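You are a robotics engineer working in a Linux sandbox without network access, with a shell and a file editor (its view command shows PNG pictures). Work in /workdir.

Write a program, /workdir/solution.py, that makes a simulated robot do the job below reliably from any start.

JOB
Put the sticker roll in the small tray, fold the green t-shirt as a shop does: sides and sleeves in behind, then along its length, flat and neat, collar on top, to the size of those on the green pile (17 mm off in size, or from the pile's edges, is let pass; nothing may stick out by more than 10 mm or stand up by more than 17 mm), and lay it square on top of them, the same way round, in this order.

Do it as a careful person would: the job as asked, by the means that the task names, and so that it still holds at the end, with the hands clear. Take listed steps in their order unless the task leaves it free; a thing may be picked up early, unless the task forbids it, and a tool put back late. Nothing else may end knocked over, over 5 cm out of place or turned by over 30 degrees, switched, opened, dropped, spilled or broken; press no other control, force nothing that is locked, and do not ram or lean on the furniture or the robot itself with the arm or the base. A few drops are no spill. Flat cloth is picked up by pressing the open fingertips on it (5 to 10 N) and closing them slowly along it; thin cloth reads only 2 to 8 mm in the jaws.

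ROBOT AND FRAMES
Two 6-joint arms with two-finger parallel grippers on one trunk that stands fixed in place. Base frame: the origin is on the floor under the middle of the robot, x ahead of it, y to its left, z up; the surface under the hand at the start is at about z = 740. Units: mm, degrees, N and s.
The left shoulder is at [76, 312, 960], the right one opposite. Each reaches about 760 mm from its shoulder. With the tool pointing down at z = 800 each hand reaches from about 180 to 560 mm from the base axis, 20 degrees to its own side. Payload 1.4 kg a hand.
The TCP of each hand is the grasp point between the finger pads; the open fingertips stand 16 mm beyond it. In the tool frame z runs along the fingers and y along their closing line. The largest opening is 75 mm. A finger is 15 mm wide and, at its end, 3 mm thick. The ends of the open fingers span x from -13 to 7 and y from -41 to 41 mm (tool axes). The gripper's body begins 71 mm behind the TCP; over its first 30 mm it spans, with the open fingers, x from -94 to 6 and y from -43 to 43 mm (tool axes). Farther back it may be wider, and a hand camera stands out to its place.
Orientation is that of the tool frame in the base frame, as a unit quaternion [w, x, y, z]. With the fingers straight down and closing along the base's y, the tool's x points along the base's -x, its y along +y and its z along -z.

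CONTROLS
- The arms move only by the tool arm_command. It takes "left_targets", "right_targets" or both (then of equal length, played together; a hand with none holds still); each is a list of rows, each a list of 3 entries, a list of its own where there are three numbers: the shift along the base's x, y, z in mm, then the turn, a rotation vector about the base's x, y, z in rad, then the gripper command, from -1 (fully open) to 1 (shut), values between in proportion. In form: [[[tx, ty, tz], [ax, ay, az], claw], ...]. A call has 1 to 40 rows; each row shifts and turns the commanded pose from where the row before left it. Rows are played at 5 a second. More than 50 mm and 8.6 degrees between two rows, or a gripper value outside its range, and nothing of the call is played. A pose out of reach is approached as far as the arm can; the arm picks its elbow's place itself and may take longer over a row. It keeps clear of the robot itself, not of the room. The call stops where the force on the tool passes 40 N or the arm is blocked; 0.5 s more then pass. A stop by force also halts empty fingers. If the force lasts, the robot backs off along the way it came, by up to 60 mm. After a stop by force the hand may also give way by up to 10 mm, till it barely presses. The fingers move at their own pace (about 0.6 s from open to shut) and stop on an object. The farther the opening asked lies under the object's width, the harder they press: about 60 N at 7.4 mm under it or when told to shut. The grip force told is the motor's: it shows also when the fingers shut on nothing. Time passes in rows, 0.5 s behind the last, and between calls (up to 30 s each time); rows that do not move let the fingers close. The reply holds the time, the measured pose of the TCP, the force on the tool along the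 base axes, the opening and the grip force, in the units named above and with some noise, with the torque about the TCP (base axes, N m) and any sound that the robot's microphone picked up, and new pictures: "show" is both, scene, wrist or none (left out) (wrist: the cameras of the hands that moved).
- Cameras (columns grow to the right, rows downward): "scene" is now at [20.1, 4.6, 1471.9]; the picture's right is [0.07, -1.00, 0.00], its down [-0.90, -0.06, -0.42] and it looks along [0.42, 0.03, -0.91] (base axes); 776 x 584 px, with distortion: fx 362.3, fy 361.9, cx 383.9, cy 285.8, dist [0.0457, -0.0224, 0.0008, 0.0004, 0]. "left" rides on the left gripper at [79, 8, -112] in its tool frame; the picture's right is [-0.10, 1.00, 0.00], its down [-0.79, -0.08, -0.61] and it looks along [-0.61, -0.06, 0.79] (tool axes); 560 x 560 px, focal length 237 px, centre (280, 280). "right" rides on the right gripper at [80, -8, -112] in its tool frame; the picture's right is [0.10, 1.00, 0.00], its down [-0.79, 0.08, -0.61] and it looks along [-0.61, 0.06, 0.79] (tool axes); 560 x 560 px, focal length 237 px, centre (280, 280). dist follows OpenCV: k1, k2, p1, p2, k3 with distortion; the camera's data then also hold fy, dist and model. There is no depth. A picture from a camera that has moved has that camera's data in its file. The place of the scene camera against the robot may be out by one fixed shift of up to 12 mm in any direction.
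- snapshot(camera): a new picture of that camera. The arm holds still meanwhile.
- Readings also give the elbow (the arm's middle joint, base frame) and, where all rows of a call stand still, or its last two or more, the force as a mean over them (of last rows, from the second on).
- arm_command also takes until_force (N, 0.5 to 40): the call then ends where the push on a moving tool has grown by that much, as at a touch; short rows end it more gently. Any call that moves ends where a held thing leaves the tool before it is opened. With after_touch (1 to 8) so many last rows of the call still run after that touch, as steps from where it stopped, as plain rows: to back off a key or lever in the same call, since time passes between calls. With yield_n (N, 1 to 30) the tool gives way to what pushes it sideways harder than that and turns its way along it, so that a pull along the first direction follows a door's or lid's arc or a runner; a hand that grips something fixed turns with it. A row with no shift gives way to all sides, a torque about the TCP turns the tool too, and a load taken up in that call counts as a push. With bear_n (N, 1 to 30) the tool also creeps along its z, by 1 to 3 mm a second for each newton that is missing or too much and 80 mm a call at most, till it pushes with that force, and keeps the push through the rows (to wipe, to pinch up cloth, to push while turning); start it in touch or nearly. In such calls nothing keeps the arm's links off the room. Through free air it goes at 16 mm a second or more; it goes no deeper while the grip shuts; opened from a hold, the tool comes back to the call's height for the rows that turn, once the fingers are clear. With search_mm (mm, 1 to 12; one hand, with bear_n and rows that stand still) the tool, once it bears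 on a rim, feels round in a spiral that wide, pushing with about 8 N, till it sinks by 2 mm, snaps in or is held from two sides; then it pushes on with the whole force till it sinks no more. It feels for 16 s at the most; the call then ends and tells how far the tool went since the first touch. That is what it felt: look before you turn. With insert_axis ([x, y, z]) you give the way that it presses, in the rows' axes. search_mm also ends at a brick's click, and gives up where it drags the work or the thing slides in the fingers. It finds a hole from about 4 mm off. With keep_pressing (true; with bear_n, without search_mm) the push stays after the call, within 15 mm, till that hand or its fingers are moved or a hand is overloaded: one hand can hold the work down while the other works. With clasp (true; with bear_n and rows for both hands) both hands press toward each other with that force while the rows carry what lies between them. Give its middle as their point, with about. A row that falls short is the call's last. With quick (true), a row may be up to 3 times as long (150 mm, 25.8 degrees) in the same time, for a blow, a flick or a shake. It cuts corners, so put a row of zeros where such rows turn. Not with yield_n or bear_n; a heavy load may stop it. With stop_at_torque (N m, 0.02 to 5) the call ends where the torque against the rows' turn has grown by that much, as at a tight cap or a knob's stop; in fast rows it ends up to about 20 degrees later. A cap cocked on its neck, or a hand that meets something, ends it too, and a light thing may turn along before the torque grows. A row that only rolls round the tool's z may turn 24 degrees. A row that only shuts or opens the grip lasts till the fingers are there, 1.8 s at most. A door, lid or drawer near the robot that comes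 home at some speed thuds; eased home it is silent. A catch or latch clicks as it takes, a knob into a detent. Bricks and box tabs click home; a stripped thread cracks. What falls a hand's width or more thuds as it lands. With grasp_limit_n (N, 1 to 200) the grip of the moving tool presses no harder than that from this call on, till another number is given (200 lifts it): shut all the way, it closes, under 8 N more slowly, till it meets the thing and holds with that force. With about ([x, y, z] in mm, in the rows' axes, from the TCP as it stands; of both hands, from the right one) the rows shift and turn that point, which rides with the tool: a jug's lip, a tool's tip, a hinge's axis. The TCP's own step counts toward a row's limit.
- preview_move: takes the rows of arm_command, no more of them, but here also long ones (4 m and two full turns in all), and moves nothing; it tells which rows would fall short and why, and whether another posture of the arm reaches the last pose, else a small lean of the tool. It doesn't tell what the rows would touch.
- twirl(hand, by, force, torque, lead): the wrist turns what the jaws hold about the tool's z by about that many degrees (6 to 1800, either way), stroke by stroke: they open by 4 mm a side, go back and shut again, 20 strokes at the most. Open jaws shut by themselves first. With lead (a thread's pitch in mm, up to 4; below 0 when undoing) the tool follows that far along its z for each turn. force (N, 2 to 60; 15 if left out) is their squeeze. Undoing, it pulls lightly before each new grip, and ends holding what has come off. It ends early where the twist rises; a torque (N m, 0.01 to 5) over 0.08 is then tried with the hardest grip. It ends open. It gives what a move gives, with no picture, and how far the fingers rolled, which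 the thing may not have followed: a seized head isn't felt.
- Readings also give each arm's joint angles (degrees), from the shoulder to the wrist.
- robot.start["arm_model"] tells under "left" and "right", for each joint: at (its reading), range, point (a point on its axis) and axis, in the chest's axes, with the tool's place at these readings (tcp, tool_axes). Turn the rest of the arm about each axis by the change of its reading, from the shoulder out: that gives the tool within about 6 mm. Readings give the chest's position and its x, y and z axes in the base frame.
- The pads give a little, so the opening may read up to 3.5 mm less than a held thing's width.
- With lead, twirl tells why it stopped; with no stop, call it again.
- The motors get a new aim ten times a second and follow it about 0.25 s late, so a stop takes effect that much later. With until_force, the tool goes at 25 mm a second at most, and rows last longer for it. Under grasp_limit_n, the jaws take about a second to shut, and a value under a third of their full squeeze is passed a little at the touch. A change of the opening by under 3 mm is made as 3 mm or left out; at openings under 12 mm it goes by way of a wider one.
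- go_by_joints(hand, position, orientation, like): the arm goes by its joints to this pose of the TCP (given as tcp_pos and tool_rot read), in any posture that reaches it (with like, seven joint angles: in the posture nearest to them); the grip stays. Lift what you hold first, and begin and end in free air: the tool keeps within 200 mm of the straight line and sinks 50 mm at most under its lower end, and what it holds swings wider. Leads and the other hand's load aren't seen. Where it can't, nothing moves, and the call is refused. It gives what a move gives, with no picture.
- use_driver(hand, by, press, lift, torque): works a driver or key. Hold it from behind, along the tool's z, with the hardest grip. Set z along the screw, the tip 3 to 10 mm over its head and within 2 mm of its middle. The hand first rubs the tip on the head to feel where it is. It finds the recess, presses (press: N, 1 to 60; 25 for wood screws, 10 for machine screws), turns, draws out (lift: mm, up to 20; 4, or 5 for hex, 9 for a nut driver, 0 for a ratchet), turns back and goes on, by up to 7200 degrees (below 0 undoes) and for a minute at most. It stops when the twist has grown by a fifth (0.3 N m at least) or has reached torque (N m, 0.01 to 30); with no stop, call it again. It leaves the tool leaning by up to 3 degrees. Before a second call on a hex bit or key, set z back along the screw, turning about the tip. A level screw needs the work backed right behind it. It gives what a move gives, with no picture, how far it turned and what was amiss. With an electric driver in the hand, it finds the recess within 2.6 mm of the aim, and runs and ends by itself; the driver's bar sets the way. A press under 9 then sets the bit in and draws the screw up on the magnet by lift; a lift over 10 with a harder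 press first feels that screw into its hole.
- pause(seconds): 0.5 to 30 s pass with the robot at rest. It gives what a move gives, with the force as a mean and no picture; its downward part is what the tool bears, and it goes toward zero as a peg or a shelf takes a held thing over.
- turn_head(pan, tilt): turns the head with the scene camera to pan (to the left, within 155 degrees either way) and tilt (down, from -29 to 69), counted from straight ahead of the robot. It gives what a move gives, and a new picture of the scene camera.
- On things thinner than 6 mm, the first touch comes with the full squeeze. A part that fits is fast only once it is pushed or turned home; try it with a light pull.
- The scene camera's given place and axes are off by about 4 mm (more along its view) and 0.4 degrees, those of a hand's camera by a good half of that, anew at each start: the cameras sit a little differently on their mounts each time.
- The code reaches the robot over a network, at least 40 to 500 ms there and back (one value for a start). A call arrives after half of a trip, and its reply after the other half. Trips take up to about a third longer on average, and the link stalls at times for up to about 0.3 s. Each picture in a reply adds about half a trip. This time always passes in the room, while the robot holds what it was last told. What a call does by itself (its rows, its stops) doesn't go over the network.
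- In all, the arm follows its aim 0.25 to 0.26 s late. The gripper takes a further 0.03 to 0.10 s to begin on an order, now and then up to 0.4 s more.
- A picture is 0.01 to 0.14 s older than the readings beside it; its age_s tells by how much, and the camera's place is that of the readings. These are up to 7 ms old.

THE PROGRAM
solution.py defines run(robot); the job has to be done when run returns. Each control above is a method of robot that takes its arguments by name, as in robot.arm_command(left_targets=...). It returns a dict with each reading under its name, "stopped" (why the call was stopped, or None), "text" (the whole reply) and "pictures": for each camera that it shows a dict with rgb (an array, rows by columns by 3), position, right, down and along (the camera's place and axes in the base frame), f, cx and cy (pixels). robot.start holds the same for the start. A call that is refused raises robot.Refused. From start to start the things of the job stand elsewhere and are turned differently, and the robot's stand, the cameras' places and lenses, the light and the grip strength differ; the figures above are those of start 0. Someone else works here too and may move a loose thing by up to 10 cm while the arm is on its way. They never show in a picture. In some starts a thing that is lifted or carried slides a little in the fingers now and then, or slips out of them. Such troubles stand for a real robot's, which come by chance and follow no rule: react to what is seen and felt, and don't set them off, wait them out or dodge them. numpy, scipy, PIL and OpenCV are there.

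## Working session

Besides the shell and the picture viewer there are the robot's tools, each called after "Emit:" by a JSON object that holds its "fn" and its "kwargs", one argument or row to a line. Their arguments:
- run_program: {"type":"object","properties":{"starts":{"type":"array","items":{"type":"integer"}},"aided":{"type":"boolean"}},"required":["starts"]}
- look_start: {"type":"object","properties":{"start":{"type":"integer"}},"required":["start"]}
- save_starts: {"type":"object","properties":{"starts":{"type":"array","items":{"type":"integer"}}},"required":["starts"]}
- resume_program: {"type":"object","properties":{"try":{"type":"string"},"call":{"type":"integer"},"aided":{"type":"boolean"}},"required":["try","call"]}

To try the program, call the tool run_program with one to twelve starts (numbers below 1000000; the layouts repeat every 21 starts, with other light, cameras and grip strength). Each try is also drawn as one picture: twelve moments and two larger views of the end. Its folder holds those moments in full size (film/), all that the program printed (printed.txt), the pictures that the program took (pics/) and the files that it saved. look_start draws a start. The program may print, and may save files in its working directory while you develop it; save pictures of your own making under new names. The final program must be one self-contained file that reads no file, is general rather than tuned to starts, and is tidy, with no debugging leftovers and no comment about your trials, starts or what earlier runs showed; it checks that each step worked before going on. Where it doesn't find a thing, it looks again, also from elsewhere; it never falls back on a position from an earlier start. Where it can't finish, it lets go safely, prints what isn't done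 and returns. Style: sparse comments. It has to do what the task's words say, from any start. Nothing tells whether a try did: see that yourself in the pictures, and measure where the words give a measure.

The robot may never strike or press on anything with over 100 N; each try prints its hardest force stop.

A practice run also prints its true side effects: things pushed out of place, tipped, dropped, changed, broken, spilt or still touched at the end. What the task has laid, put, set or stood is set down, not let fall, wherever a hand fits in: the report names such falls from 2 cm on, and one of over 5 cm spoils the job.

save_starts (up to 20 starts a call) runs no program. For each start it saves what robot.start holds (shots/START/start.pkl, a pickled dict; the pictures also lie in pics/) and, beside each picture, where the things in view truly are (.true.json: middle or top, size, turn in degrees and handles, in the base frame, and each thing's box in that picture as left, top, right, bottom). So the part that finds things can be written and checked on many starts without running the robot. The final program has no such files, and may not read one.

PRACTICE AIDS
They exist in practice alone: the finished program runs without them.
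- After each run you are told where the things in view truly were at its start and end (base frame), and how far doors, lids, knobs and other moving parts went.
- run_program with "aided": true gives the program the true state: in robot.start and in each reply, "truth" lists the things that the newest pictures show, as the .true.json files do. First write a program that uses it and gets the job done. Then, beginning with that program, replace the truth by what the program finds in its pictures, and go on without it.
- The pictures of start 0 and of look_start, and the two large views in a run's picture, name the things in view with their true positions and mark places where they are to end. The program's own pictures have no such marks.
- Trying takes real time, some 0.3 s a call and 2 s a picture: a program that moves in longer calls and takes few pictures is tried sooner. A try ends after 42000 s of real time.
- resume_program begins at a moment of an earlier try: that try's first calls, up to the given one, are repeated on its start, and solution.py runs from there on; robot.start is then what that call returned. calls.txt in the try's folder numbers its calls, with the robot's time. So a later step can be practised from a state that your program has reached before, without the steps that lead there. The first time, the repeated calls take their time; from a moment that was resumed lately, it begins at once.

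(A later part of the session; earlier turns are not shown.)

```bash
cd /workdir/src; cat c_roll.py e_run.py dbg.py
```

```text
# ---------------------------------------------------------------- the roll

ROLL_HEIGHT, TRAY_SIDE, TRAY_RIM, TRAY_FLOOR = 28.0, 110.0, TABLE + 22, TABLE + 4


def window(near, reach):
    return (GRID, GRID_SHAPE) if near is None else (near[:2] - reach, (2 * reach, 2 * reach))


def find_roll(cam, near=None):
    """Place of the roll, whose top is a yellow ring round a dark hole; None if it does not show."""
    corner, shape = window(near, 170)
    r, g, b = cv2.split(top_view(cam, TABLE + 1 + ROLL_HEIGHT, corner, shape).astype(np.float32))
    yellow = np.maximum(np.minimum(r, 1.4 * g - 0.4 * r) - b, 0)
    radius = np.hypot(*np.mgrid[-38:39, -38:39])
    bands = [np.float32((radius >= inner) & (radius < outer)) for inner, outer in ((0, 8), (15, 23), (31, 38))]
    hole, ring, around = (cv2.filter2D(np.dstack([yellow, g]), -1, band / band.sum()) for band in bands)
    score = (np.maximum(ring - np.maximum(hole, around), 0) / (ring + 50)).mean(2) * np.minimum(ring[..., 0] / 40, 1)
    best = np.unravel_index(score.argmax(), shape)
    dbg('  roll score %.2f' % score[best])
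    if score[best] < (0.22 if near is None else 0.15):
        return None
    dark = np.argwhere(yellow + g < (ring[best] + hole[best]).mean())
    return at(corner + dark[np.linalg.norm(dark - best, axis=1) < 18].mean(0), TABLE)


def find_tray(cam, near=None):
    """Middle of the tray's floor; None if the whole tray does not show."""
    corner, shape = window(near, 210)
    colours = Colours(top_view(cam, (TABLE + TRAY_RIM) / 2, corner, shape), 1.5)
    for part in map(hull, blobs(opened(colours.blue, 2), 3500)):
        middle, size, _ = cv2.minAreaRect(np.argwhere(part).astype(np.float32))
        on_table = colours.wood[grow(part, 16) & ~grow(part, 7)].mean()
        dbg('  tray', np.round(size), part.sum(), round(on_table, 2))
        if min(size) > TRAY_SIDE - 10 and max(size) < TRAY_SIDE + 55 and on_table > (0.6 if near is None else 0.3):
            return at(corner + middle, TRAY_FLOOR)
    return None


def take_roll(arms, side, place, lean, cloth):
    """Grips the roll across, steering by the hand's camera; gives the fingertips' place from its foot, in tool axes."""
    def over(height, **options):
        R = tool(heading(SHOULDER[side] - place), lean)
        arms.move({side: (place + height * UP + R @ vec(3, 0, 9), R)}, level=True, rest=1, **options)

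    arms.travel({side: (place + 130 * UP, tool(heading(SHOULDER[side] - place), lean))}, opening=75, rest=1, show='wrist')
    arms.locate(side, lambda *view: fit_outline(*view, distance_field(cloth), CLOTH, False))
    for look in range(5):
        dbg_pics(arms, 'r_look%d' % look, [side])
        seen = find_roll(arms.camera(side), place)
        if seen is None:
            raise Failed('the hand does not see the roll')
        off, place = np.linalg.norm(seen - place), seen
        dbg('ROLL', side, place.round(), round(off))
        if look and off < 12:
            break
        over(70, show='wrist')
    else:
        raise Failed('the roll does not stay in its place')
    over(52)
    over(20, step=14, show='wrist')
    dbg_pics(arms, 'r_at', [side])
    arms.fingers([side], [0], grasp_limit_n=20)
    dbg_roll(arms, 'grip')
    if not 42 < arms.width(side) < 58:
        raise Failed('the fingers missed the roll')
    tip, R = arms.pose(side)
    return (tip - place) @ R


def bring_roll(arms, side, held, goal, lean):
    """Carries the roll level to above the goal."""
    tip, R = arms.pose(side)
    start = tip - R @ held
    stations = []
    for f in np.linspace(0, 1, int(np.linalg.norm(goal - start) / 60) + 2):
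        p = start + (goal - start) * f
        R = tool(heading(SHOULDER[side] - p), lean)
        stations.append(({side: at(p, max(TRAY_RIM, arms.ground(p, 95)) + 18) + R @ held}, {side: R}))
    arms.carry(stations, step=32, level=True, rest=1)
    dbg_roll(arms, 'brought')
    if arms.width(side) < 35:
        raise Failed('the roll slipped out of the fingers')


def set_roll(arms, side, held, goal):
    R = arms.pose(side)[1]
    arms.move({side: (goal - 3 * UP + R @ held, R)}, step=11, level=True, rest=1, show='wrist')
    dbg_pics(arms, 'r_set', [side])
    dbg_roll(arms, 'set')


class Scene:
    """All the things of the job before the folding."""

    def __init__(self, cam):
        layout = Layout(cam)
        if len(layout.parts) < 2:
            raise Failed('the shirt and the pile do not both show')
        self.cloth = layout.parts[0]
        self.pile = Stack(cam, points(layout.parts[1]).mean(0))
        self.roll, self.tray = find_roll(cam), find_tray(cam)
        dbg('SCENE', self.roll, self.tray, self.pile.middle)
        if self.roll is None or self.tray is None:
            raise Failed('the roll and the tray do not both show')


def in_tray(roll, tray):
    return roll is not None and tray is not None and np.linalg.norm((roll - tray)[:2]) < 36


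def keep_off(arms, pile, tray=None):
    arms.blocks['pile'] = at(pile.middle, pile.middle[2] + 4), pile.u, PILE_LENGTH, PILE_WIDTH
    if tray is not None:
        arms.blocks['tray'] = tray + ROLL_HEIGHT * UP, way(0), TRAY_SIDE, TRAY_SIDE


def stow_roll(arms):
    """Puts the roll in the tray; where no hand reaches both, one passes it on by way of the table's middle."""
    for _ in range(8):
        scene = arms.look(Scene)
        keep_off(arms, scene.pile, scene.tray)
        if in_tray(scene.roll, scene.tray):
            return scene
        reach = {s: np.linalg.norm((np.array([scene.roll, scene.tray]) - SHOULDER[s])[:, :2], axis=1) for s in SIDES}
        side = min(SIDES, key=lambda s: reach[s].max())
        direct = reach[side].max() < 720 and (reach[side][0] < 620 or reach[side][0] == min(r[0] for r in reach.values()))
        if direct:
            goal = scene.tray
        else:
            side = min(SIDES, key=lambda s: reach[s][0])
            goal = at(min(points(grow(scene.cloth, -50))[::7], key=lambda p: np.hypot(p[0] - 440, p[1] - 40)), CLOTH)
        lean = float(np.interp(max(reach[side][0], np.linalg.norm((goal - SHOULDER[side])[:2])), (460, 600, 720), (0, 28, 50)))
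        try:
            held = take_roll(arms, side, scene.roll, lean, scene.cloth)
            bring_roll(arms, side, held, goal, lean)
            if direct:
                dbg_pics(arms, 'r_tray', [side])
                seen = find_tray(arms.camera(side), goal)
                dbg('TRAY', goal.round(), seen if seen is None else seen.round())
                if seen is not None and np.linalg.norm(seen - goal) > 25:
                    goal = seen
                    bring_roll(arms, side, held, goal, lean)
            set_roll(arms, side, held, goal)
        except Failed as e:
            print(f'Trying again: {e}.')
        arms.fingers([side], [70], grasp_limit_n=200)
        tip, R = arms.pose(side)
        arms.move({side: (tip + 70 * UP, R)}, step=25)
    raise Failed('the roll could not be brought into the tray')


# ---------------------------------------------------------------- the job

def persist(step, arms, *args):
    for _ in range(3):
        try:
            return step(arms, *args)
        except Missed as e:
            print(f'Trying again: {e}.')
            arms.set_down()
    return step(arms, *args)


def check_roll(arms, tray):
    def find(cam):
        seen = find_tray(cam, tray)
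        if not in_tray(find_roll(cam, tray), tray if seen is None else seen):
            raise Failed('the roll does not show in the tray')

    arms.look(find)


def run(robot):
    dbg_setup(robot)
    arms = Arms(robot)
    to_do = ['putting the roll in the tray', 'folding the sides in', 'folding the shirt onto the pile', 'smoothing it',
             'leaving the pile in its place', 'the last check']
    try:
        scene = stow_roll(arms)
        to_do.pop(0)
        shirt = persist(fold_first_side, arms)
        persist(fold_second_side, arms)
        to_do.pop(0)
        near, pushed = persist(fetch_pile, arms, scene.pile.middle)
        pile = persist(fold_onto_pile, arms, near, shirt)
        to_do.pop(0)
        off = neaten(arms, pile)
        to_do.pop(0)
        dbg_more(arms, pile)
        persist(push_back, arms, pile.middle, pile.middle - pushed)
        dbg_end(arms, 'h')
        to_do.pop(0)
        check_roll(arms, scene.tray)
        print('Done.' if off <= TOLERANCE else f'Not done in full: the shirt lies on the pile, but seems {off:.0f} mm off its size or edges.')
    except (Failed, robot.Refused) as e:
        print(f'Stopped: {e}. Not done: {", ".join(to_do)}.')
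        arms.set_down()

import time as _time, pickle as _pickle
_T0 = _time.time()
_LOG = open('log.txt', 'w')


def dbg(*a):
    print(*a, file=_LOG, flush=True)


def dbg_state(arms, rows, options):
    r = arms.now
    arms.calls = getattr(arms, 'calls', 0) + 1
    dbg(' t%.1f w%.0f n%d' % (r['time_s'], _time.time() - _T0, len(next(iter(rows.values())))), *['%s %s F%s w%.1f' % (s[0].upper(), arms.pose(s)[0].round().astype(int).tolist(), np.round(r.get(s + '_mean force', r[s + '_contact_force'])).astype(int).tolist(), r[s + '_gripper_width']) for s in rows], dbg_lean({s: arms.pose(s) for s in rows}), r['stopped'] or '', [l[:150] for l in r['text'].split('\n') if 'short' in l or 'sound' in l or 'heard' in l] or '')


def dbg_truth(arms, tag):
    for t in arms.now.get('truth', []):
        if t['name'] == 'green t-shirt':
            dbg('TRUTH', tag, 'top', t['top_z'], 'c', t['centre'], 'own', np.array(t['own_corners']).astype(int).tolist(), 'neck', t['neck'], 'corners', np.array(t['corners'])[:, :2].astype(int).tolist())


def dbg_pic(name, cam):
    if 'rgb' in cam:
        cv2.imwrite(name + '.png', cam['rgb'][:, :, ::-1])
        import json
        json.dump({k: np.asarray(v).tolist() for k, v in cam.items() if k != 'rgb'}, open(name + '.json', 'w'))


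LEVEL = [1]


def dbg_no_roll(arms):
    scene = arms.look(Scene)
    keep_off(arms, scene.pile, scene.tray)
    return scene


def dbg_pics(arms, name, cams=('left', 'right', 'scene'), level=1):
    for c in cams if level <= LEVEL[0] else ():
        dbg_pic(name + '_' + c, arms.now['pictures'].get(c) or arms.picture(c))

_LAYOUTS = [[449, 51], [427, -12], [405, 5], [415, 85], [439, 47], [435, 8], [444, 15], [416, 119], [455, 59], [422, -74], [417, 49], [438, -67], [437, 29], [421, 31], [487, -137], [447, 44], [419, 39], [438, 66], [412, 42], [427, 90]]


def dbg_layout(robot):
    for t in robot.start.get('truth', []):
        if t['name'] == 'green t-shirt':
            return int(np.argmin(np.linalg.norm(np.array(_LAYOUTS) - t['centre'][:2], axis=1)))
    return -1



def dbg_strip(arms, sh, tag):
    I = lambda a: np.round(a).astype(int).tolist()
    extra = ''
    for t in arms.robot.snapshot(camera='scene').get('truth', arms.now.get('truth', [])):
        if t['name'] == 'green t-shirt':
            extra = 'own %s neck %s top %s' % ([I(sh.local(c)) for c in t['own_corners']], I(sh.local(t['neck'])), t['top_z'])
    dbg('STRIP', tag, 'at', I(sh.point(225, 0)[:2]), round(heading(sh.u)), [I([sh.edge_at(s, -1), sh.edge_at(s, 1)]) for s in (30, 120, 210, 300, 380)], 'spot', I(sh.local(sh.spot)), 'len', round(sh.length), extra)


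def dbg_end(arms, tag):
    I = lambda a: np.round(a).astype(int).tolist()
    if tag == 'h' and TAG[0] != 'g':
        return
    arms.park()
    TAG[0] = tag
    r = arms.robot.snapshot(camera='scene')
    dbg_pic('end_' + tag, r['pictures']['scene'])
    T = r.get('truth', arms.now.get('truth', []))
    piles = [t for t in T if t['name'].startswith('folded')]
    if not piles:
        return dbg('END no truth')
    p = max(piles, key=lambda t: t['centre'][2])
    h = wrap(p['yaw'] + 90)
    loc = lambda c: I([(at(c, 0) - at(p['centre'], 0)) @ way(h), (at(c, 0) - at(p['centre'], 0)) @ way(h + 90)])
    for t in T:
        if t['name'] == 'green t-shirt':
            dbg('END top', t['top_z'], sorted([loc(c) for c in t['corners']], key=lambda c: (c[0] > 0, c[1])), 'own', [loc(c) for c in t['own_corners']], 'neck', loc(t['neck']), 'centre', loc(t['centre']), tag, 'pile', I(p['centre'][:2]), round(h))


def dbg_lean(poses):
    return [(s[0], round(heading(R[:, 0])), round(np.degrees(np.arcsin(-R[2, 0]))), round(np.degrees(np.arcsin(R[2, 1])))) for s, (_, R) in poses.items()]


def dbg_fake(shirt, x, y, half):
    import copy
    f = copy.copy(shirt)
    f.origin, f.u, f.v = vec(x, y, 0), way(8), way(98)
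    f.half = half
    f.edge_at = lambda s, sign, reach=12: sign * half
    f.top_at = lambda t: 428
    return f

TAG = ['']


def dbg_sides(arms, pile):
    m = pile.middle
    arms.travel({'right': (at(m - 150 * pile.v, 900), tool(heading(-pile.v), 30))}, opening=75)
    arms.move({'right': (at(m - 150 * pile.v, 790), tool(heading(-pile.v), 45))}, show='wrist', rest=1)
    dbg_pics(arms, 'side', ['right'])
    arms.park(['right'])
    arms.travel({'left': (at(m + 170 * pile.v - 60 * pile.u, 900), tool(heading(pile.v) + 20, 30))}, opening=75)
    arms.move({'left': (at(m + 160 * pile.v - 60 * pile.u, 790), tool(heading(pile.v) + 20, 45))}, show='wrist', rest=1)
    dbg_pics(arms, 'side', ['left'])
    arms.park(['left'])


def dbg_off(poses, wanted):
    off = {s[0]: np.degrees(R.T @ turn_between(R, wanted[s])).round().astype(int).tolist() for s, (_, R) in poses.items()}
    if TAG[0] == 'd' and max(max(map(abs, o)) for o in off.values()) > 2:
        dbg('    off', off, [p.round().astype(int).tolist() for p, _ in poses.values()])


def dbg_packet(arms, pile, tag):
    I = lambda a: np.round(a).astype(int).tolist()
    loc = lambda c: I([(at(c, 0) - at(pile.middle, 0)) @ pile.u, (at(c, 0) - at(pile.middle, 0)) @ pile.v])
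    for t in arms.now.get('truth', []):
        if t['name'] == 'green t-shirt':
            dbg('PACK', tag, 'top', t['top_z'], sorted([loc(c) for c in t['corners']], key=lambda c: (c[0] > 0, c[1])), 'own', [loc(c) for c in t['own_corners']], 'neck', loc(t['neck']))


def dbg_roll(arms, tag):
    dbg('RT', tag, [(t['name'][:7], t['centre'], t['tilt']) for t in arms.now.get('truth', []) if t['name'] in ('sticker roll', 'small tray')])


def dbg_flap(arms, origin, inward, sign):
    loc = lambda p: (int((p - origin) @ inward), int(p[2] - TABLE))
    for t in arms.now.get('truth', []):
        if t['name'] == 'green t-shirt':
            o = np.array(t['own_corners'])
            hem, top = SIDES[::-sign]
            dbg('FLAP', TAG[0], 'top', loc(arms.pose(top)[0]), 'sleeve', loc(o[2 if sign < 0 else 3]), 'far', loc(o[3 if sign < 0 else 2]), '| hem', loc(arms.pose(hem)[0]), loc(o[1 if sign < 0 else 0]), 'far', loc(o[0 if sign < 0 else 1]))


def dbg_only_sides(arms, near, shirt):
    TAG[0] = 'c'
    dbg_strip(arms, see_shirt(arms, way(8), CLOTH + 5), 'strip')
    raise Failed('test')


def dbg_more(arms, pile):
    pass


def dbg_lack(lack, spare, tips):
    if lack > 0:
        dbg('  lack %.1f' % lack, spare, {s: t.round() for s, t in tips.items()})
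```

```bash
cd /workdir/src; cat a_geo.py c_bot.py
```

```text
import math
import re

import cv2
import numpy as np
from scipy import ndimage as ndi
from scipy.optimize import least_squares
from scipy.spatial.transform import Rotation

SIDES = ('left', 'right')
UP = np.array([0.0, 0.0, 1.0])
TABLE = 740.0
CLOTH = TABLE + 3
TIP = 16.0
PILE_LENGTH, PILE_WIDTH, PILE_TOP = 229.0, 189.0, TABLE + 42
TOLERANCE = 17.0
SHOULDER = {'left': np.array([60.0, 300.0, 960.0]), 'right': np.array([60.0, -300.0, 960.0])}
FRICTION = np.radians([0.28, 0.62, 0.57, 0.45, 0.43, 0.37])


class Failed(Exception):
    pass


class Missed(Failed):
    """A step was broken off before it had changed anything, and can be begun anew."""


# ---------------------------------------------------------------- geometry

def vec(*a):
    return np.array(a, float)


def unit(v):
    return np.asarray(v, float) / np.linalg.norm(v)


def at(p, z):
    return vec(p[0], p[1], z)


def way(deg):
    return vec(np.cos(np.radians(deg)), np.sin(np.radians(deg)), 0)


def heading(v):
    return float(np.degrees(np.arctan2(v[1], v[0])))


def wrap(deg, period=360.0):
    return (deg + period / 2) % period - period / 2


def spin(rotvec):
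    return cv2.Rodrigues(np.asarray(rotvec, float))[0]


def tool(towards, pitch=0.0, roll=0.0):
    """Fingers down, camera side at heading `towards`. Pitch leans the wrist to the camera side,
    roll tips the hand about that heading."""
    x = way(towards)
    down = np.stack([x, np.cross(-UP, x), -UP], 1)
    return spin(x * np.radians(roll)) @ down @ spin([0, -np.radians(pitch), 0])


def turn_between(R, R0):
    return cv2.Rodrigues(R @ R0.T)[0].ravel()


def as_read(tip, R, error):
    return tip - error[:3], spin(-error[3:]) @ R


# Balls that stand for fingers, gripper, wrist, forearm and camera.
RADII = vec(20, 32, 40, 42, 38, 40, 41, 38, 55, 42, 42, 42, 42, 18)


def arm_shape(side, tip, R):
    """Room left to each limit of the arm, about in degrees, and the middles of its balls."""
    x, z = R[:, 0], R[:, 2]
    wrist = tip - 44 * x - (166.3 + TIP) * z
    w = wrist - SHOULDER[side]
    r = math.hypot(w[0], w[1])
    e, n = vec(w[0] / r, w[1] / r, 0), vec(-w[1] / r, w[0] / r, 0)
    pitch = math.atan2(z @ e, -z[2])
    f, o = e * math.sin(pitch) - UP * math.cos(pitch), e * math.cos(pitch) + UP * math.sin(pitch)
    roll = math.atan2(o @ R[:, 1], -o @ x)
    r, h = r - 74 * math.sin(pitch) - 20, w[2] + 74 * math.cos(pitch)
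    span = math.hypot(r, h)
    bend = math.acos(max(-1, min(1, (span ** 2 - 264.0 ** 2 - 252.2 ** 2) / (2 * 264.0 * 252.2))))
    shoulder = math.atan2(r, h) - math.atan2(252.2 * math.sin(bend), 264.0 + 252.2 * math.cos(bend))
    room = vec((514 - span) / 1.5, 158 - math.degrees(bend), 88 - abs(166.2 - math.degrees(pitch + shoulder + bend)),
               75 - abs(math.degrees(math.asin(z @ n))), 120 - abs(math.degrees(roll)), 85 - abs(heading(e)))
    knuckle, back = wrist - 74 * f, -(e * math.sin(shoulder + bend) + UP * math.cos(shoulder + bend))
    balls = [wrist + 42 * x + 165 * z, wrist + 30 * x + 122 * z, wrist + 22 * x + 82 * z, wrist - 22 * x + 82 * z, wrist + 38 * z,
             wrist, wrist + 61 * o + 5 * f, wrist + 55 * o - 40 * f, knuckle, *(knuckle + d * back for d in (60, 120, 180, 240)),
             wrist + 123 * x + 54 * z]
    return room, np.array(balls)


def joint_motions(side, tip, R):
    """Shift and turn of the fingertips for one radian of each joint."""
    balls = arm_shape(side, tip, R)[1]
    wrist, knuckle = balls[5], balls[8]
    e = unit(at(wrist - SHOULDER[side], 0))
    n = np.cross(UP, e)
    joints = [(UP, SHOULDER[side]), (n, SHOULDER[side] + 20 * e), (n, knuckle + 252.2 * unit(balls[9] - knuckle)),
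              (n, knuckle), (np.cross(n, unit(wrist - knuckle)), wrist), (R[:, 2], wrist)]
    return np.array([np.r_[np.cross(axis, tip - p), axis] for axis, p in joints]).T


def give(side, tip, R, force):
    """Shift and turn by which the soft joints give way when the fingertips press down with this force."""
    J = joint_motions(side, tip, R)
    torque = J[2] * force / 1000
    return J @ (np.repeat([0.011, 0.06], 3) * np.sign(torque) * np.maximum(np.abs(torque) - 0.3, 0))


class Calibration:
    """Estimates, from the hand cameras' views, how the fingertips truly lie against their readings:
    an offset at each joint and camera mount, and a shift, turn and scale of the scene camera's map."""

    def __init__(self):
        arm = [1.5, 1.5, 1.5, 2, 2, 2] + [2] * 3 + [0.3] * 3
        self.normal = np.diag(1 / vec(*arm, *arm, 8, 8, 3, 0.4, 0.8, 0.3, 0.3) ** 2)
        self.evidence = np.zeros(31)
        self.state = np.zeros(31)

    def design(self, side, tip, R, mount):
        A, i, lever = np.zeros((6, 31)), 12 * SIDES.index(side), tip - vec(420, -50, TABLE)
        A[:, i:i + 6] = np.radians(joint_motions(side, tip, R))
        if mount:
            A[:3, i + 6:i + 9], A[3:, i + 9:i + 12] = R, np.radians(R)
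        A[:3, 24:27], A[:3, 28] = np.eye(3), lever / 100
        A[:, [27, 29, 30]] = np.radians([np.r_[np.cross(axis, lever), axis] for axis in (UP, way(0), way(90))]).T
        return A

    def error(self, side, tip, R, mount=False):
        return self.design(side, tip, R, mount) @ self.state

    def add(self, side, tip, R, M, y, mount=True):
        """Takes in equations M @ error = y of unit spread."""
        A = M @ self.design(side, tip, R, mount)
        slack = np.diag(np.repeat([1.5, np.radians(0.4)], 3) ** 2)
        weighted = A.T @ np.linalg.inv(np.eye(len(M)) + M @ slack @ M.T)
        self.normal += weighted @ A
        self.evidence += weighted @ y
        self.state = np.linalg.solve(self.normal, self.evidence)


def shortfalls(poses, errors, blocks, spare):
    """How far the poses come short of room at the joints, the table, the blocks on it, the robot's own deck and each other."""
    short, both = [], []
    for side, (tip, R) in poses.items():
        room, c = arm_shape(side, *as_read(tip, R, errors[side]))
        deck = np.hypot(np.maximum(c[:, 0] - 168, 0), np.maximum(c[:, 2] - 862, 0)) - RADII
        above = (c[:, 2] + errors[side][2] - RADII - TABLE)[2:]
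        short += [spare - room, spare - deck / 1.5, (10 + spare - above) / 2]
        true = tip + (c - tip + errors[side][:3]) @ spin(errors[side][3:]).T
        both.append([c, true])
        for top, u, length, width in blocks:
            d = true[2:] - top
            outside = np.maximum([np.abs(d @ u) - length / 2, np.abs(d @ np.cross(UP, u)) - width / 2, d[:, 2]], 0)
            short.append(spare + 2 - (np.linalg.norm(outside, axis=0) - RADII[2:]) / 1.5)
    if len(both) == 2:
        gaps = np.min([np.linalg.norm(a[:, None] - b, axis=2) for a, b in zip(*both)], 0) - RADII[:, None] - RADII
        short.append(spare + 2 - gaps[1:].ravel() / 1.5)
    return np.maximum(np.concatenate(short), 0)


def fit_hands(tips, wanted, errors, blocks, before=None, level=False, spare=8.0, firm=1.0):
    """Orientations near the wanted ones that the arms can take.
    With level, the two fingertips of a hand stay at one height; firm weighs the turns about the tool's axes."""
    sides = list(tips)
    before = before or wanted

    def poses(x):
        return {s: (tips[s], spin(np.radians(x[3 * i:3 * i + 3])) @ before[s]) for i, s in enumerate(sides)}

    def cost(x):
        p = poses(x - 100)
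        off = [firm * np.degrees(turn_between(p[s][1], wanted[s]) @ wanted[s]) for s in sides]
        return np.concatenate(off + [0.3 * (x - 100), 8 * shortfalls(p, errors, blocks, spare), [1000 * level * p[s][1][2, 1] for s in sides]])

    best = poses(least_squares(cost, np.full(3 * len(sides), 100.0), diff_step=1e-4, ftol=1e-3, max_nfev=30).x - 100)
    dbg_lack(shortfalls(best, errors, blocks, 0).max(), spare, tips)
    return best


def project(cam, P):
    d = np.asarray(P, np.float32) - np.float32(cam['position'])
    z = np.maximum(d @ np.float32(cam['along']), 1.0)
    x, y = d @ np.float32(cam['right']) / z, d @ np.float32(cam['down']) / z
    if cam.get('dist') is not None:
        k1, k2, p1, p2, k3 = map(float, cam['dist'])
        r = np.minimum(x * x + y * y, 2.5)
        s = 1 + r * (k1 + r * (k2 + r * k3))
        x, y = x * s + 2 * p1 * x * y + p2 * (r + 2 * x * x), y * s + p1 * (r + 2 * y * y) + 2 * p2 * x * y
    return np.stack([cam['f'] * x + cam['cx'], cam.get('fy', cam['f']) * y + cam['cy']], -1).astype(np.float32)


def rays(cam, uv):
    uv = np.asarray(uv, float).reshape(-1, 1, 2)
    K = np.array([[cam['f'], 0, cam['cx']], [0, cam.get('fy', cam['f']), cam['cy']], [0, 0, 1]], float)
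    dist = np.zeros(5) if cam.get('dist') is None else np.asarray(cam['dist'], float)
    xy = cv2.undistortPoints(uv, K, dist).reshape(-1, 2)
    return xy[:, :1] * cam['right'] + xy[:, 1:] * cam['down'] + cam['along']


def onto(origin, directions, z):
    return origin + directions * ((z - origin[2]) / np.minimum(directions[:, 2], -1e-3))[:, None]



# ---------------------------------------------------------------- moving

GAZES = (0, 60), (0, 60), (-15, 62), (15, 62), (0, 50), (0, 68)


def claw(mm):
    return float(np.clip(1 - mm / 37.5, -1, 1))


def trailing(side, lag, before, after, gain=1.0):
    """The angles by which friction keeps the joints behind their command after a move, and what that makes at the fingertips."""
    J = joint_motions(side, *after)
    motion = np.linalg.lstsq(J, np.r_[after[0] - before[0], turn_between(after[1], before[1])], rcond=None)[0]
    lag = np.clip(lag + gain * motion, -FRICTION, FRICTION)
    return lag, J @ lag


def homeward(side, tip):
    """The orientation with the fingers down and the camera toward the shoulder."""
    return tool(heading(SHOULDER[side] - tip))


class Arms:
    """Moves the fingertips in the scene camera's frame, allowing for each arm's last measured error."""

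    def __init__(self, robot):
        self.robot = robot
        self.now = robot.start
        self.grip = {s: 1.0 if self.now[s + '_gripper_force'] > 20 else claw(self.width(s)) for s in SIDES}
        self.calibration = Calibration()
        self.blocks = {}
        self.gaze = None
        self.aim = {s: self.read(s) for s in SIDES}
        self.lag = {s: np.zeros(6) for s in SIDES}

    def width(self, side):
        return self.now[side + '_gripper_width']

    def read(self, side):
        w, x, y, z = self.now[side + '_tool_rot']
        R = Rotation.from_quat([x, y, z, w]).as_matrix()
        return np.array(self.now[side + '_tcp_pos']) + TIP * R[:, 2], R

    def pose(self, side):
        tip, R = self.read(side)
        error = self.calibration.error(side, tip, R)
        return tip + error[:3], spin(error[3:]) @ R

    def camera(self, side):
        """The hand camera's newest picture, with its true place."""
        tip, R = self.read(side)
        return moved(self.now['pictures'].get(side) or self.picture(side), tip, self.calibration.error(side, tip, R, True))

    def fit(self, tips, wanted, before=None, **options):
        errors = {s: self.calibration.error(s, tips[s], (before or wanted)[s]) for s in tips}
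        return fit_hands(tips, wanted, errors, self.blocks.values(), before, **options)

    def ground(self, p, margin):
        """Height of the tallest thing within this margin of the place."""
        return max([TABLE] + [top[2] for top, u, length, width in self.blocks.values()
                              if abs((p - top) @ u) < length / 2 + margin and abs((p - top) @ np.cross(UP, u)) < width / 2 + margin])

    def play(self, rows, **options):
        """Plays the rows and tells how many of them were completed."""
        count = len(next(iter(rows.values())))
        show = options.pop('show', None)
        for i in range(0, count, 40):
            extra = {'show': show} if show and i + 40 >= count else {}
            self.now = self.robot.arm_command(**{s + '_targets': r[i:i + 40] for s, r in rows.items()}, **options, **extra)
            cut = self.now['stopped'] or ''.join(re.findall(r'out of reach.*', self.now['text']))
            for s, part in rows.items():
                for shift, turn, self.grip[s] in part[i:i + 40]:
                    tip, R = self.aim[s]
                    self.aim[s] = tip + shift + TIP * (spin(turn) @ R - R)[:, 2], spin(turn) @ R
                    self.lag[s] = trailing(s, self.lag[s], (tip, R), self.aim[s])[0]
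                if cut:
                    self.lag[s] = np.zeros(6)
                    self.recall(s)
            if cut:
                dbg_state(self, rows, options)
                return i + int((re.findall(r'row (\d+)', cut) or [1])[0]) - 1
        dbg_state(self, rows, options)
        return count

    def recall(self, side):
        """Reckons the commanded pose from the reading, where the robot has changed it by itself."""
        seen = self.read(side)
        self.aim[side] = as_read(*seen, -joint_motions(side, *seen) @ self.lag[side])

    def rows(self, route, step, turn, opening):
        """Rows through the poses of the route, and the number of rows up to each pose."""
        state, lag, reached, ends = dict(self.aim), dict(self.lag), {s: self.read(s) for s in SIDES}, []
        rows = {s: [] for s in route[0]}
        for poses in route:
            legs = {}
            for s, pose in poses.items():
                goal = as_read(*pose, self.calibration.error(s, *pose))
                lag[s], lead = trailing(s, lag[s], reached[s], goal, 4)
                (tip0, R0), (tip, R) = state[s], as_read(*goal, -lead)
                state[s], reached[s] = (tip, R), goal
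                legs[s] = tip - TIP * R[:, 2] - tip0 + TIP * R0[:, 2], turn_between(R, R0)
            n = int(max(max(np.linalg.norm(d) / step, np.degrees(np.linalg.norm(r)) / turn) for d, r in legs.values())) + 1
            for s, (d, r) in legs.items():
                rows[s] += [[(d / n).tolist(), (r / n).tolist(), self.grip[s] if opening is None else claw(opening)]] * n
            ends.append(len(rows[s]))
        return rows, ends

    def carry(self, stations, step=45.0, turn=8.0, opening=None, level=False, rest=0, **options):
        """stations: for each one the fingertips' places and the orientations wanted there."""
        for spare in (8, 13, 19, 26):
            before, route = {s: self.pose(s)[1] for s in stations[0][0]}, []
            for tips, wanted in stations:
                poses = self.fit(tips, wanted, before, level=level, spare=spare)
                dbg_off(poses, wanted)
                before = {s: R for s, (_, R) in poses.items()}
                route.append(poses)
            rows, ends = self.rows(route, step, turn, opening)
            preview = self.robot.preview_move(**{s + '_targets': r[:40] for s, r in rows.items()})['text']
            if spare < 26 and 'fall short' in preview:
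                dbg('  preview', spare, preview[:260])
                continue
            rows = {s: r + [[[0, 0, 0], [0, 0, 0], r[-1][2]]] * rest for s, r in rows.items()}
            done = self.play(rows, **options)
            dbg('    miss', [(self.pose(s)[0] - p).round().astype(int).tolist() for s, (p, _) in route[-1].items()])
            if done >= ends[-1] or 'until_force' in options:
                return
            if 'force' in (self.now['stopped'] or ''):
                raise Failed('a hand met something on its way')
            stations = [station for station, end in zip(stations, ends) if end > done]
        raise Failed('a place is out of reach')

    def move(self, poses, **options):
        self.carry([({s: p for s, (p, _) in poses.items()}, {s: R for s, (_, R) in poses.items()})], **options)

    def trace(self, side, tips, R, **options):
        self.carry([({side: tip}, {side: R}) for tip in tips], **options)

    def travel(self, poses, **options):
        """Through free air, the wrists turning the way that their joints allow."""
        legs = {}
        for s, (tip, R) in poses.items():
            tip0, R0 = self.pose(s)
            legs[s] = tip0, tip, turn_between(homeward(s, tip0).T @ R0, np.eye(3)), turn_between(homeward(s, tip).T @ R, np.eye(3))
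        n = int(max(max(np.linalg.norm(b - a) / 88, np.degrees(np.linalg.norm(q - p)) / 22) for a, b, p, q in legs.values())) + 1
        stations = []
        for f in np.arange(1, n + 1) / n:
            tips = {s: a + (b - a) * f for s, (a, b, _, _) in legs.items()}
            stations.append((tips, {s: homeward(s, tips[s]) @ spin(p + (q - p) * f) for s, (_, _, p, q) in legs.items()}))
        self.carry(stations, **options)

    def nudge(self, motions, openings, **options):
        """Moves the command of each hand by a shift of its fingertips and a turn, in one row for each opening."""
        rows = {}
        for s, m in motions.items():
            m = np.r_[m, 0, 0, 0][:6] / len(openings)
            shift = m[:3] - TIP * np.cross(m[3:], self.read(s)[1][:, 2])
            rows[s] = [[shift.tolist(), m[3:].tolist(), claw(mm)] for mm in openings]
        self.play(rows, **options)

    def fingers(self, sides, openings, **options):
        self.nudge({s: np.zeros(3) for s in sides}, openings, **options)

    def picture(self, camera):
        return self.robot.snapshot(camera=camera)['pictures'][camera]

    def locate(self, side, measure):
        """Improves the calibration by what the hand's camera shows; tells whether the landmark was seen."""
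        tip, R = self.read(side)
        found = measure(self.now['pictures'].get(side) or self.picture(side), tip, self.calibration.error(side, tip, R, True))
        if found:
            self.calibration.add(side, tip, R, *found)
        return bool(found)

    def touched(self, side, z):
        """Improves the calibration by the known height of what the fingertips bear on."""
        tip, R = self.read(side)
        for _ in range(3):
            self.calibration.add(side, tip, R, np.eye(6)[2:3], vec(z - tip[2]), False)

    def park(self, sides=SIDES):
        goal = {s: vec(230, 520 * np.sign(SHOULDER[s][1]), 930) for s in sides}
        sides = [s for s in sides if np.linalg.norm(self.pose(s)[0] - goal[s]) > 40]
        if not sides:
            return
        now = {s: self.pose(s) for s in sides}
        if any(tip[2] < 860 for tip, _ in now.values()):
            self.move({s: (at(tip + 40 * unit(at(SHOULDER[s] - tip, 0)) * (tip[0] > 420), max(tip[2], 880)), R) for s, (tip, R) in now.items()})
        if len(now) == 2 and np.linalg.norm(now['left'][0] - now['right'][0]) < 300:
            self.move({s: (self.pose(s)[0] + way(90) * 90 * np.sign(SHOULDER[s][1]), self.pose(s)[1]) for s in sides})
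        self.travel({s: (goal[s], tool(180 + 10 * np.sign(goal[s][1]))) for s in sides})

    def look(self, find):
        """What `find` makes of a picture of the scene camera with the arms aside, from other directions too if need be."""
        self.park()
        for pan, tilt in GAZES:
            if (pan, tilt) != self.gaze:
                self.now, self.gaze = self.robot.turn_head(pan=pan, tilt=tilt), (pan, tilt)
            try:
                cam = self.picture('scene')
                dbg_pic('map' + TAG[0], cam)
                return find(cam)
            except Failed as e:
                dbg('LOOK failed', e)
                trouble = e
        raise trouble

    def set_down(self):
        """Lowers what the hands hold, lets it go and takes them away."""
        holding = {s: self.pose(s) for s in SIDES if self.grip[s] > 0.9 and self.width(s) > 1}
        try:
            if holding:
                drop = max(0, min(tip[2] - self.ground(tip, 30) - 25 for tip, _ in holding.values()))
                self.move({s: (tip - drop * UP, R) for s, (tip, R) in holding.items()}, step=15)
        except (Failed, self.robot.Refused) as e:
            print(f'Could not lower the hands all the way: {e}.')
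        self.fingers(SIDES, [70], grasp_limit_n=200)
        self.park()
```

```bash
cd /workdir/src; cat b_see.py; cat x3.py
```

```text
# ---------------------------------------------------------------- seeing

GRID = vec(120, -760)
GRID_SHAPE = (760, 1420)


def top_view(cam, z, corner=GRID, shape=GRID_SHAPE):
    """The picture as it falls on the level plane at z, 1 mm a pixel; rows are x, columns y."""
    P = np.empty((*shape, 3), np.float32)
    P[..., 0] = corner[0] + np.arange(shape[0])[:, None]
    P[..., 1] = corner[1] + np.arange(shape[1])
    P[..., 2] = z
    uv = project(cam, P)
    return cv2.remap(np.ascontiguousarray(cam['rgb']), uv[..., 0], uv[..., 1], cv2.INTER_CUBIC)


def disc(r):
    return cv2.getStructuringElement(cv2.MORPH_ELLIPSE, (2 * r + 1, 2 * r + 1))


def grow(mask, r):
    op = cv2.dilate if r > 0 else cv2.erode
    return op(mask.astype(np.uint8), disc(abs(r))).astype(bool)


def opened(mask, r):
    return grow(grow(mask, -r), r)


def filled(mask):
    out = np.zeros(mask.shape, np.uint8)
    cv2.drawContours(out, cv2.findContours(mask.astype(np.uint8), cv2.RETR_EXTERNAL, cv2.CHAIN_APPROX_NONE)[0], -1, 1, -1)
    return out.astype(bool)


def hull(mask):
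    return cv2.fillConvexPoly(np.zeros(mask.shape, np.uint8), cv2.convexHull(cv2.findNonZero(mask.astype(np.uint8))), 1).astype(bool)


def blobs(mask, least):
    n, labels, stats, _ = cv2.connectedComponentsWithStats(mask.astype(np.uint8), connectivity=4)
    order = sorted(range(1, n), key=lambda i: -stats[i, cv2.CC_STAT_AREA])
    return [labels == i for i in order if stats[i, cv2.CC_STAT_AREA] >= least]


def largest(mask, least, name):
    found = blobs(mask, least)
    if not found:
        raise Failed(f'{name} does not show')
    return filled(found[0])


def points(mask):
    return np.argwhere(mask) + GRID


def outline(mask):
    return points(mask & ~grow(mask, -1))


class Colours:
    def __init__(self, rgb, blur=0.7):
        r, g, b = cv2.split(cv2.GaussianBlur(rgb.astype(np.float32), (0, 0), blur))
        self.light = (r + g + b) / 3
        self.hue = (g - r) / (g + r + 20)
        self.green = (self.hue > 0.09) & (g > 1.04 * b)
        self.wood = (self.hue < -0.075) & (r > 1.25 * b) & (g < 0.84 * r)
        self.gold = (g - b) * ((g > 0.8 * r) & (r > 0.85 * g))
        self.blue = (b > 1.17 * r + 5) & (b > g)

    def cloth(self):
        """Green cloth, its edge taken half way between its colour and the table's."""
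        core = opened(self.green, 2)
        if core.sum() < 200:
            return core
        around = grow(core, 12) & self.wood
        outside = np.median(self.hue[around]) if around.any() else -0.15
        return grow(core, 3) & (self.hue > (np.median(self.hue[core]) + outside) / 2) & (core | grow(self.wood, 6))


class Layout:
    """The green things on the table, from a picture of the scene camera."""

    def __init__(self, cam, z=CLOTH):
        self.cam = cam
        self.z = z
        self.rgb = top_view(cam, z)
        self.colours = Colours(self.rgb, 1.0)
        green = filled(self.colours.cloth())
        near_wood = grow(opened(self.colours.wood, 3), 8)
        self.parts = []
        for core in blobs(opened(green, 8), 12000):
            part = green & grow(core, 14)
            if (near_wood & part & ~grow(part, -1)).sum() > 250:
                self.parts.append(part)

    def nearest(self, p):
        if not self.parts:
            raise Failed('no green cloth is in view')
        return min(self.parts, key=lambda m: np.linalg.norm(points(m)[::20].mean(0) - p[:2]))

    def table(self):
        """Distance field of the table's top."""
        top = grow(grow(self.colours.wood | self.colours.green, 5), -5)
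        return distance_field(largest(opened(top, 10), 100000, 'the table'))

    def emblem(self, part):
        """Middle of the yellow spot on the chest, if it shows."""
        gold = self.colours.gold * grow(hull(part), -10) * ~grow(self.colours.wood, 3)
        smooth = cv2.GaussianBlur(gold, (0, 0), 7)
        dbg('  emblem %.0f' % smooth.max())
        if smooth.max() < 24:
            return None
        return points(grow(smooth > 0.9 * smooth.max(), 18) & (gold > 0.6 * smooth.max())).mean(0)


def vacated(cam, mask, z):
    """Whether bare table shows where this cloth was lying."""
    colours = Colours(top_view(cam, z))
    table = colours.wood & grow(mask, 60)
    bare = table & (colours.light > 0.6 * np.median(colours.light[table])) & (colours.hue < 0.7 * np.median(colours.hue[table]))
    dbg('  bare', (opened(bare, 2) & grow(mask, -8)).sum())
    return (opened(bare, 2) & grow(mask, -8)).sum() > 1200


def distance_field(mask):
    m = mask.astype(np.uint8)
    d = cv2.distanceTransform(1 - m, cv2.DIST_L2, 5) - cv2.distanceTransform(m, cv2.DIST_L2, 5)
    return cv2.GaussianBlur(d - 0.5 * np.sign(d), (0, 0), 1.5)


def sample(field, P):
    return ndi.map_coordinates(field, (P[:, :2] - GRID).T, output=float, order=1, mode='nearest')


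def cloth_edge(cam):
    """Pixels where green cloth borders on the table."""
    c = Colours(cam['rgb'])
    cloth = c.cloth()
    edge = cloth & ~grow(cloth, -1) & grow(opened(c.wood, 2), 4)
    edge[:3], edge[-3:], edge[:, :3], edge[:, -3:] = False, False, False, False
    v, u = np.nonzero(edge)
    gv, gu = np.gradient(cv2.GaussianBlur(cloth.astype(np.float32), (0, 0), 1.5))
    n = np.stack([gu[v, u], gv[v, u]], 1)
    return np.stack([u, v], 1) - 0.5 * n / (np.linalg.norm(n, axis=1, keepdims=True) + 1e-9)


def moved(cam, pivot, x):
    R = spin(x[3:])
    return dict(cam, position=pivot + x[:3] + R @ (cam['position'] - pivot), **{k: R @ cam[k] for k in ('right', 'down', 'along')})


def fit_outline(cam, pivot, guess, field, z, thick):
    """The hand's error that lays its camera's cloth edges on the known outline, as equations M @ error = y."""
    uv = cloth_edge(cam)
    view = rays(cam, uv[::max(1, len(uv) // 900)]) if len(uv) > 100 else None
    scale = np.repeat([10.0, np.radians(3)], 3)

    def ground(x):
        eye = moved(cam, pivot, x)['position']
        P = onto(eye, view @ spin(x[3:]).T, z)
        return P, P - eye

    x = np.array(guess, float)
    for gate in (28, 12, 5) if view is not None else ():
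        P, sight = ground(x)
        far = np.linalg.norm(sight, axis=1)
        use = (np.abs(sample(field, P)) < gate * np.maximum(1, far / 300)) & (far < 480)
        if thick:
            # Seen across the cloth, a thick edge hides the table behind it.
            use &= sample(field, P + 4 * sight / -sight[:, 2:]) - sample(field, P) < 1.5
        if use.sum() < 80:
            return None
        weight = 1 / np.maximum(1, (far[use] / 220) ** 2)
        fit = least_squares(lambda y: np.r_[sample(field, ground((y - 10) * scale)[0][use]) * weight, 0.5 * gate * (y - 10 - guess / scale)],
                            x / scale + 10, diff_step=1e-3, loss='cauchy', f_scale=gate / 4, max_nfev=20)
        x = (fit.x - 10) * scale
    if view is None:
        return None
    misfit = np.median(np.abs(fit.fun[:-6]))
    dbg('  outline', x[:3].round(1), np.degrees(x[3:]).round(1), 'step', (x - guess)[:3].round(1), 'n', use.sum(), 'misfit %.2f' % misfit)
    if misfit > 1.5 or np.abs((x - guess) / scale).max() > 3.2:
        return None
    M = np.linalg.qr(fit.jac[:-6] / scale, mode='r') / (20 if thick else 5)
    return M, M @ x


class Print:
    """The print on a shirt, as the scene camera sees it on the plane at z."""

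    def __init__(self, cam, part, z):
        red = top_view(cam, z)[..., 0].astype(np.float32)
        inner = grow(part, -12)
        ink = inner & (red > np.median(red[inner]) + 50)
        if ink.sum() < 300:
            raise Failed('the print on a shirt does not show')
        near = grow(ink, 14) & inner
        cells = np.argwhere(near)
        (i0, j0), (i1, j1) = cells.min(0), cells.max(0) + 1
        self.patch = np.where(near, red, np.median(red[inner]))[i0:i1, j0:j1].astype(np.float32)
        self.corner = GRID + (i0, j0)
        self.middle = at(points(ink).mean(0), z)

    def offset(self, cam, reach):
        """How far from its known place the print appears in this picture, if it shows."""
        shape = np.add(self.patch.shape, 2 * reach)
        red = top_view(cam, self.middle[2], self.corner - reach, shape)[..., 0].astype(np.float32)
        score = cv2.matchTemplate(red, self.patch, cv2.TM_CCOEFF_NORMED)
        best = np.unravel_index(score.argmax(), score.shape)
        dbg('  print', np.subtract(best, reach), 'score %.2f' % score.max())
        if score.max() < 0.7:
            return None
        return at(np.subtract(ndi.center_of_mass(np.maximum(score - score.max() + 0.05, 0)), reach), 0)

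    def fit(self, cam, pivot, guess, sigma):
        """The line of sight to the print, as equations M @ error = y."""
        cam = moved(cam, pivot, guess)
        offset = self.offset(cam, 35)
        if offset is None:
            return None
        sight = unit(self.middle - cam['position'])
        across = (np.eye(3) - np.outer(sight, sight)) / sigma
        M = across @ np.c_[np.eye(3), np.cross(np.eye(3), self.middle - pivot).T]
        return M, M @ guess - across @ offset


def fit_line(s, t):
    """t = a + b s, without heed to strays."""
    if len(s) < 20:
        raise Failed('an edge of the cloth does not show')
    keep = np.ones(len(s), bool)
    for _ in range(4):
        b, a = np.polyfit(s[keep], t[keep], 1)
        err = np.abs(t - a - b * s)
        keep = err < max(1.5, 2.5 * np.median(err))
    return a, b


class Shirt:
    """Frame on the lying shirt: s runs from the hem to the collar, t across, to the left of that."""

    def __init__(self, layout, part, along=None):
        self.mask, self.table = part, layout.table()
        self.field, self.z = distance_field(part), layout.z
        self.print = Print(layout.cam, part, layout.z)
        edge = outline(part)
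        self.spot = layout.emblem(part)
        if self.spot is None:
            raise Failed("the shirt's print does not show")
        middle = points(part)[::10].mean(0)
        angle = heading(self.spot - middle) if along is None else heading(along)
        # The hem and the sides of the lower body give the direction.
        lower = edge[(edge - middle) @ way(angle)[:2] < 20]
        tries = angle + np.arange(-25, 25, 0.5)
        angle = max(tries, key=lambda a: sum((np.bincount(((lower @ way(a + k)[:2] + 2000) / 3).astype(int)) ** 2).sum()
                                             for k in (0, 90)))
        for _ in range(2):
            self.u = way(angle)
            self.v = way(angle + 90)
            s, t = (edge - middle) @ self.u[:2], (edge - middle) @ self.v[:2]
            start, self.length = np.percentile(s, 2), s.max()
            body = (s > start + 15) & (s < start + 0.5 * (self.length - start))
            mid = (t[body].min() + t[body].max()) / 2
            lines = [fit_line(s[body & half], t[body & half]) for half in (t < mid, t > mid)]
            angle += np.degrees(np.mean([b for _, b in lines]))
        hem = np.median(s[(s < start + 15) & (np.abs(t - mid) < 70)])
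        centre = np.mean([a + b * hem for a, b in lines])
        self.origin = at(middle, 0) + self.u * hem + self.v * centre
        self.length -= hem
        self.s, self.t = s - hem, t - centre
        self.half = (lines[1][0] - lines[0][0] + (lines[1][1] - lines[0][1]) * (hem + 100)) / 2

    def point(self, s, t, z=CLOTH):
        return at(self.origin + self.u * s + self.v * t, z)

    def local(self, p):
        d = at(p, 0) - self.origin
        return d @ self.u, d @ self.v

    def edge_at(self, s, sign, reach=12):
        """t of the right (sign -1) or left (+1) edge at s."""
        t = self.t[np.abs(self.s - s) < reach] * sign
        return sign * np.median(t[t > t.max() - 12])

    def top_at(self, t):
        return self.s[np.abs(self.t - t) < 3].max()


class Stack:
    """The uppermost folded shirt of a pile: middle, direction of the collar, width and length."""

    def __init__(self, cam, near, z=PILE_TOP - 4):
        layout = Layout(cam, z)
        part = layout.nearest(near)
        self.whole = part
        light = layout.colours.light
        bright = part & (light > 0.76 * np.median(light[part & layout.colours.green]))
        self.mask = largest(opened(bright, 5), 5000, 'the top of the pile')
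        self.print = Print(cam, self.mask, z)
        self.spot = layout.emblem(self.mask)
        if self.spot is None:
            raise Failed('the print on the pile does not show')
        white = points(grow(self.mask, -8) & (layout.colours.hue < 0.06))
        white = white[np.abs(np.linalg.norm(white - self.spot, axis=1) - 67) < 43]
        if len(white) < 300:
            raise Failed('the lettering on the pile does not show')
        edge = outline(self.mask)
        angle = heading(self.spot - white.mean(0))
        angle = max(angle + np.arange(-25, 25, 0.5), key=lambda a: sum(
            (np.bincount(((edge @ way(a + k)[:2] + 2000) / 5).astype(int)) ** 2).sum() for k in (0, 90)))
        middle = edge.mean(0)
        for _ in range(2):
            self.u, self.v = way(angle), way(angle + 90)
            s, t = (edge - middle) @ self.u[:2], (edge - middle) @ self.v[:2]
            body = (s > s.min() + 25) & (s < s.max() - 50)
            sides = [fit_line(s[body & half], t[body & half]) for half in (t < 0, t > 0)]
            foot = (s < s.min() + 25) & (np.abs(t) < 65)
            fold = fit_line(t[foot], s[foot])
            angle += np.degrees(sides[0][1] + sides[1][1] - fold[1]) / 3
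        self.width = sides[1][0] - sides[0][0]
        self.length = s.max() - fold[0]
        if abs(self.width - PILE_WIDTH) > 50 or abs(self.length - PILE_LENGTH) > 50:
            raise Failed('the outline of the pile does not show')
        self.middle = at(middle, z) + self.u * ((s.max() + fold[0]) / 2 + 4) + self.v * ((sides[0][0] + sides[1][0]) / 2 + 2)

    def local(self, p):
        d = p[..., :2] - self.middle[:2]
        return d @ self.u[:2], d @ self.v[:2]


def skyline(s, t):
    """The farthest s for each millimetre of t from -150 to 150."""
    line = np.full(301, -200.0)
    np.maximum.at(line, np.clip(np.round(t).astype(int), -150, 150) + 150, s)
    return line


def collar_on(cam, pile, shirt):
    """How far from the pile's middle the collar of the shirt on it ends."""
    chest = Layout(cam, pile.middle[2] + 24)
    spot = chest.emblem(chest.nearest(pile.middle))
    if spot is None:
        raise Failed("the shirt's print does not show on the pile")
    spot = pile.local(spot)
    end = spot[0] + shirt.length - shirt.local(shirt.spot)[0]
    layout = Layout(cam, pile.middle[2] + 8)
    seen = skyline(*pile.local(points(layout.nearest(pile.middle))))
    under = skyline(*pile.local(onto(cam['position'], np.insert(points(pile.whole), 2, pile.middle[2], 1) - cam['position'], layout.z)))
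    d = points(shirt.mask) - shirt.origin[:2]
    own = skyline(d @ shirt.u[:2] - shirt.length, d @ shirt.v[:2])[80:221]

    def misfit(place):
        s, t = place
        span = slice(80 + t, 221 + t)
        return np.minimum(np.abs(np.maximum(own + s - np.arange(-70, 71) * t / 200, under[span]) - seen[span]), 10).mean() + ((s - end) / 25) ** 2 + ((t - 1.4 * spot[1]) / 30) ** 2

    s, t = min(((end + s, t) for s in range(-20, 21, 2) for t in range(-70, 71, 2)), key=misfit)
    return (end - 8 + s) / 2


def shoulders_on(cam, pile):
    """Right and left edge of the uppermost layer near the collar, in the pile's frame."""
    s, t = np.mgrid[20:100, -150:151]
    uv = project(cam, at(pile.middle, PILE_TOP + 15) + s[..., None] * pile.u + t[..., None] * pile.v)
    colours = Colours(cv2.remap(np.ascontiguousarray(cam['rgb']), uv[..., 0], uv[..., 1], cv2.INTER_CUBIC), 1.0)
    cloth = colours.cloth()[25:60]
    if cloth.mean() < 0.3:
        raise Failed('the shirt does not show on the pile')
    # The camera sees the left edge from its side, where it lies in shade.
    lit = cloth & (colours.light[25:60] > 0.8 * np.median(colours.light[colours.green]))
    return np.percentile(-49 - np.argmin(cloth[:, 100::-1], 1), 10), np.percentile(55 + np.argmin(lit[:, 200:], 1), 60)


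TAG = ['']


class Fake(Shirt):
    def __init__(self, real, centre, h, half):
        self.__dict__.update(real.__dict__)
        self.u, self.v = way(h), way(h + 90)
        self.origin = at(centre, 0) - 225 * self.u
        self.h = half

    def edge_at(self, s, sign, reach=12):
        return sign * self.h

    def top_at(self, t):
        return 428


def run(robot):
    k = dbg_layout(robot)
    P.update(dry=28)
    arms = Arms(robot)
    try:
        arms.park()
        arms.now = robot.turn_head(pan=0, tilt=60)
        cam = arms.now['pictures']['scene']
        dbg_pic('map0', cam)
        layout = Layout(cam)
        shirt = Shirt(layout, layout.parts[0])
        pile = Stack(cam, points(layout.parts[1]).mean(0), 778)
        dbg('pile', pile.middle, heading(pile.u), pile.width, pile.length)
        half = P['width'] / 2 + 2
        flap = shirt.t.max() - half - P['open'] / 2
        TAG[0] = 'a'
        y = shirt.point(225, 0)[1]
        centre = vec(412, min(max(y, 50), y + 70), CLOTH)
        fold_side(arms, shirt, -1, -half, -half, flap, (centre - 14 * way(-80) - way(10) * (half - P['open'] / 2 + 4), -80))
        arms.park()
        one = Fake(shirt, centre, -80, half)
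        TAG[0] = 'b'
        fold_side(arms, one, 1, half, half, flap)
        arms.park()
        TAG[0] = 'c'
        fold_onto_pile(arms, one, pile)
        arms.park()
        dbg('RAW', [t for t in arms.robot.snapshot(camera='scene').get('truth', []) if 'fold' in t['name']])
    except Failed as e:
        print('failed', TAG, e)
```

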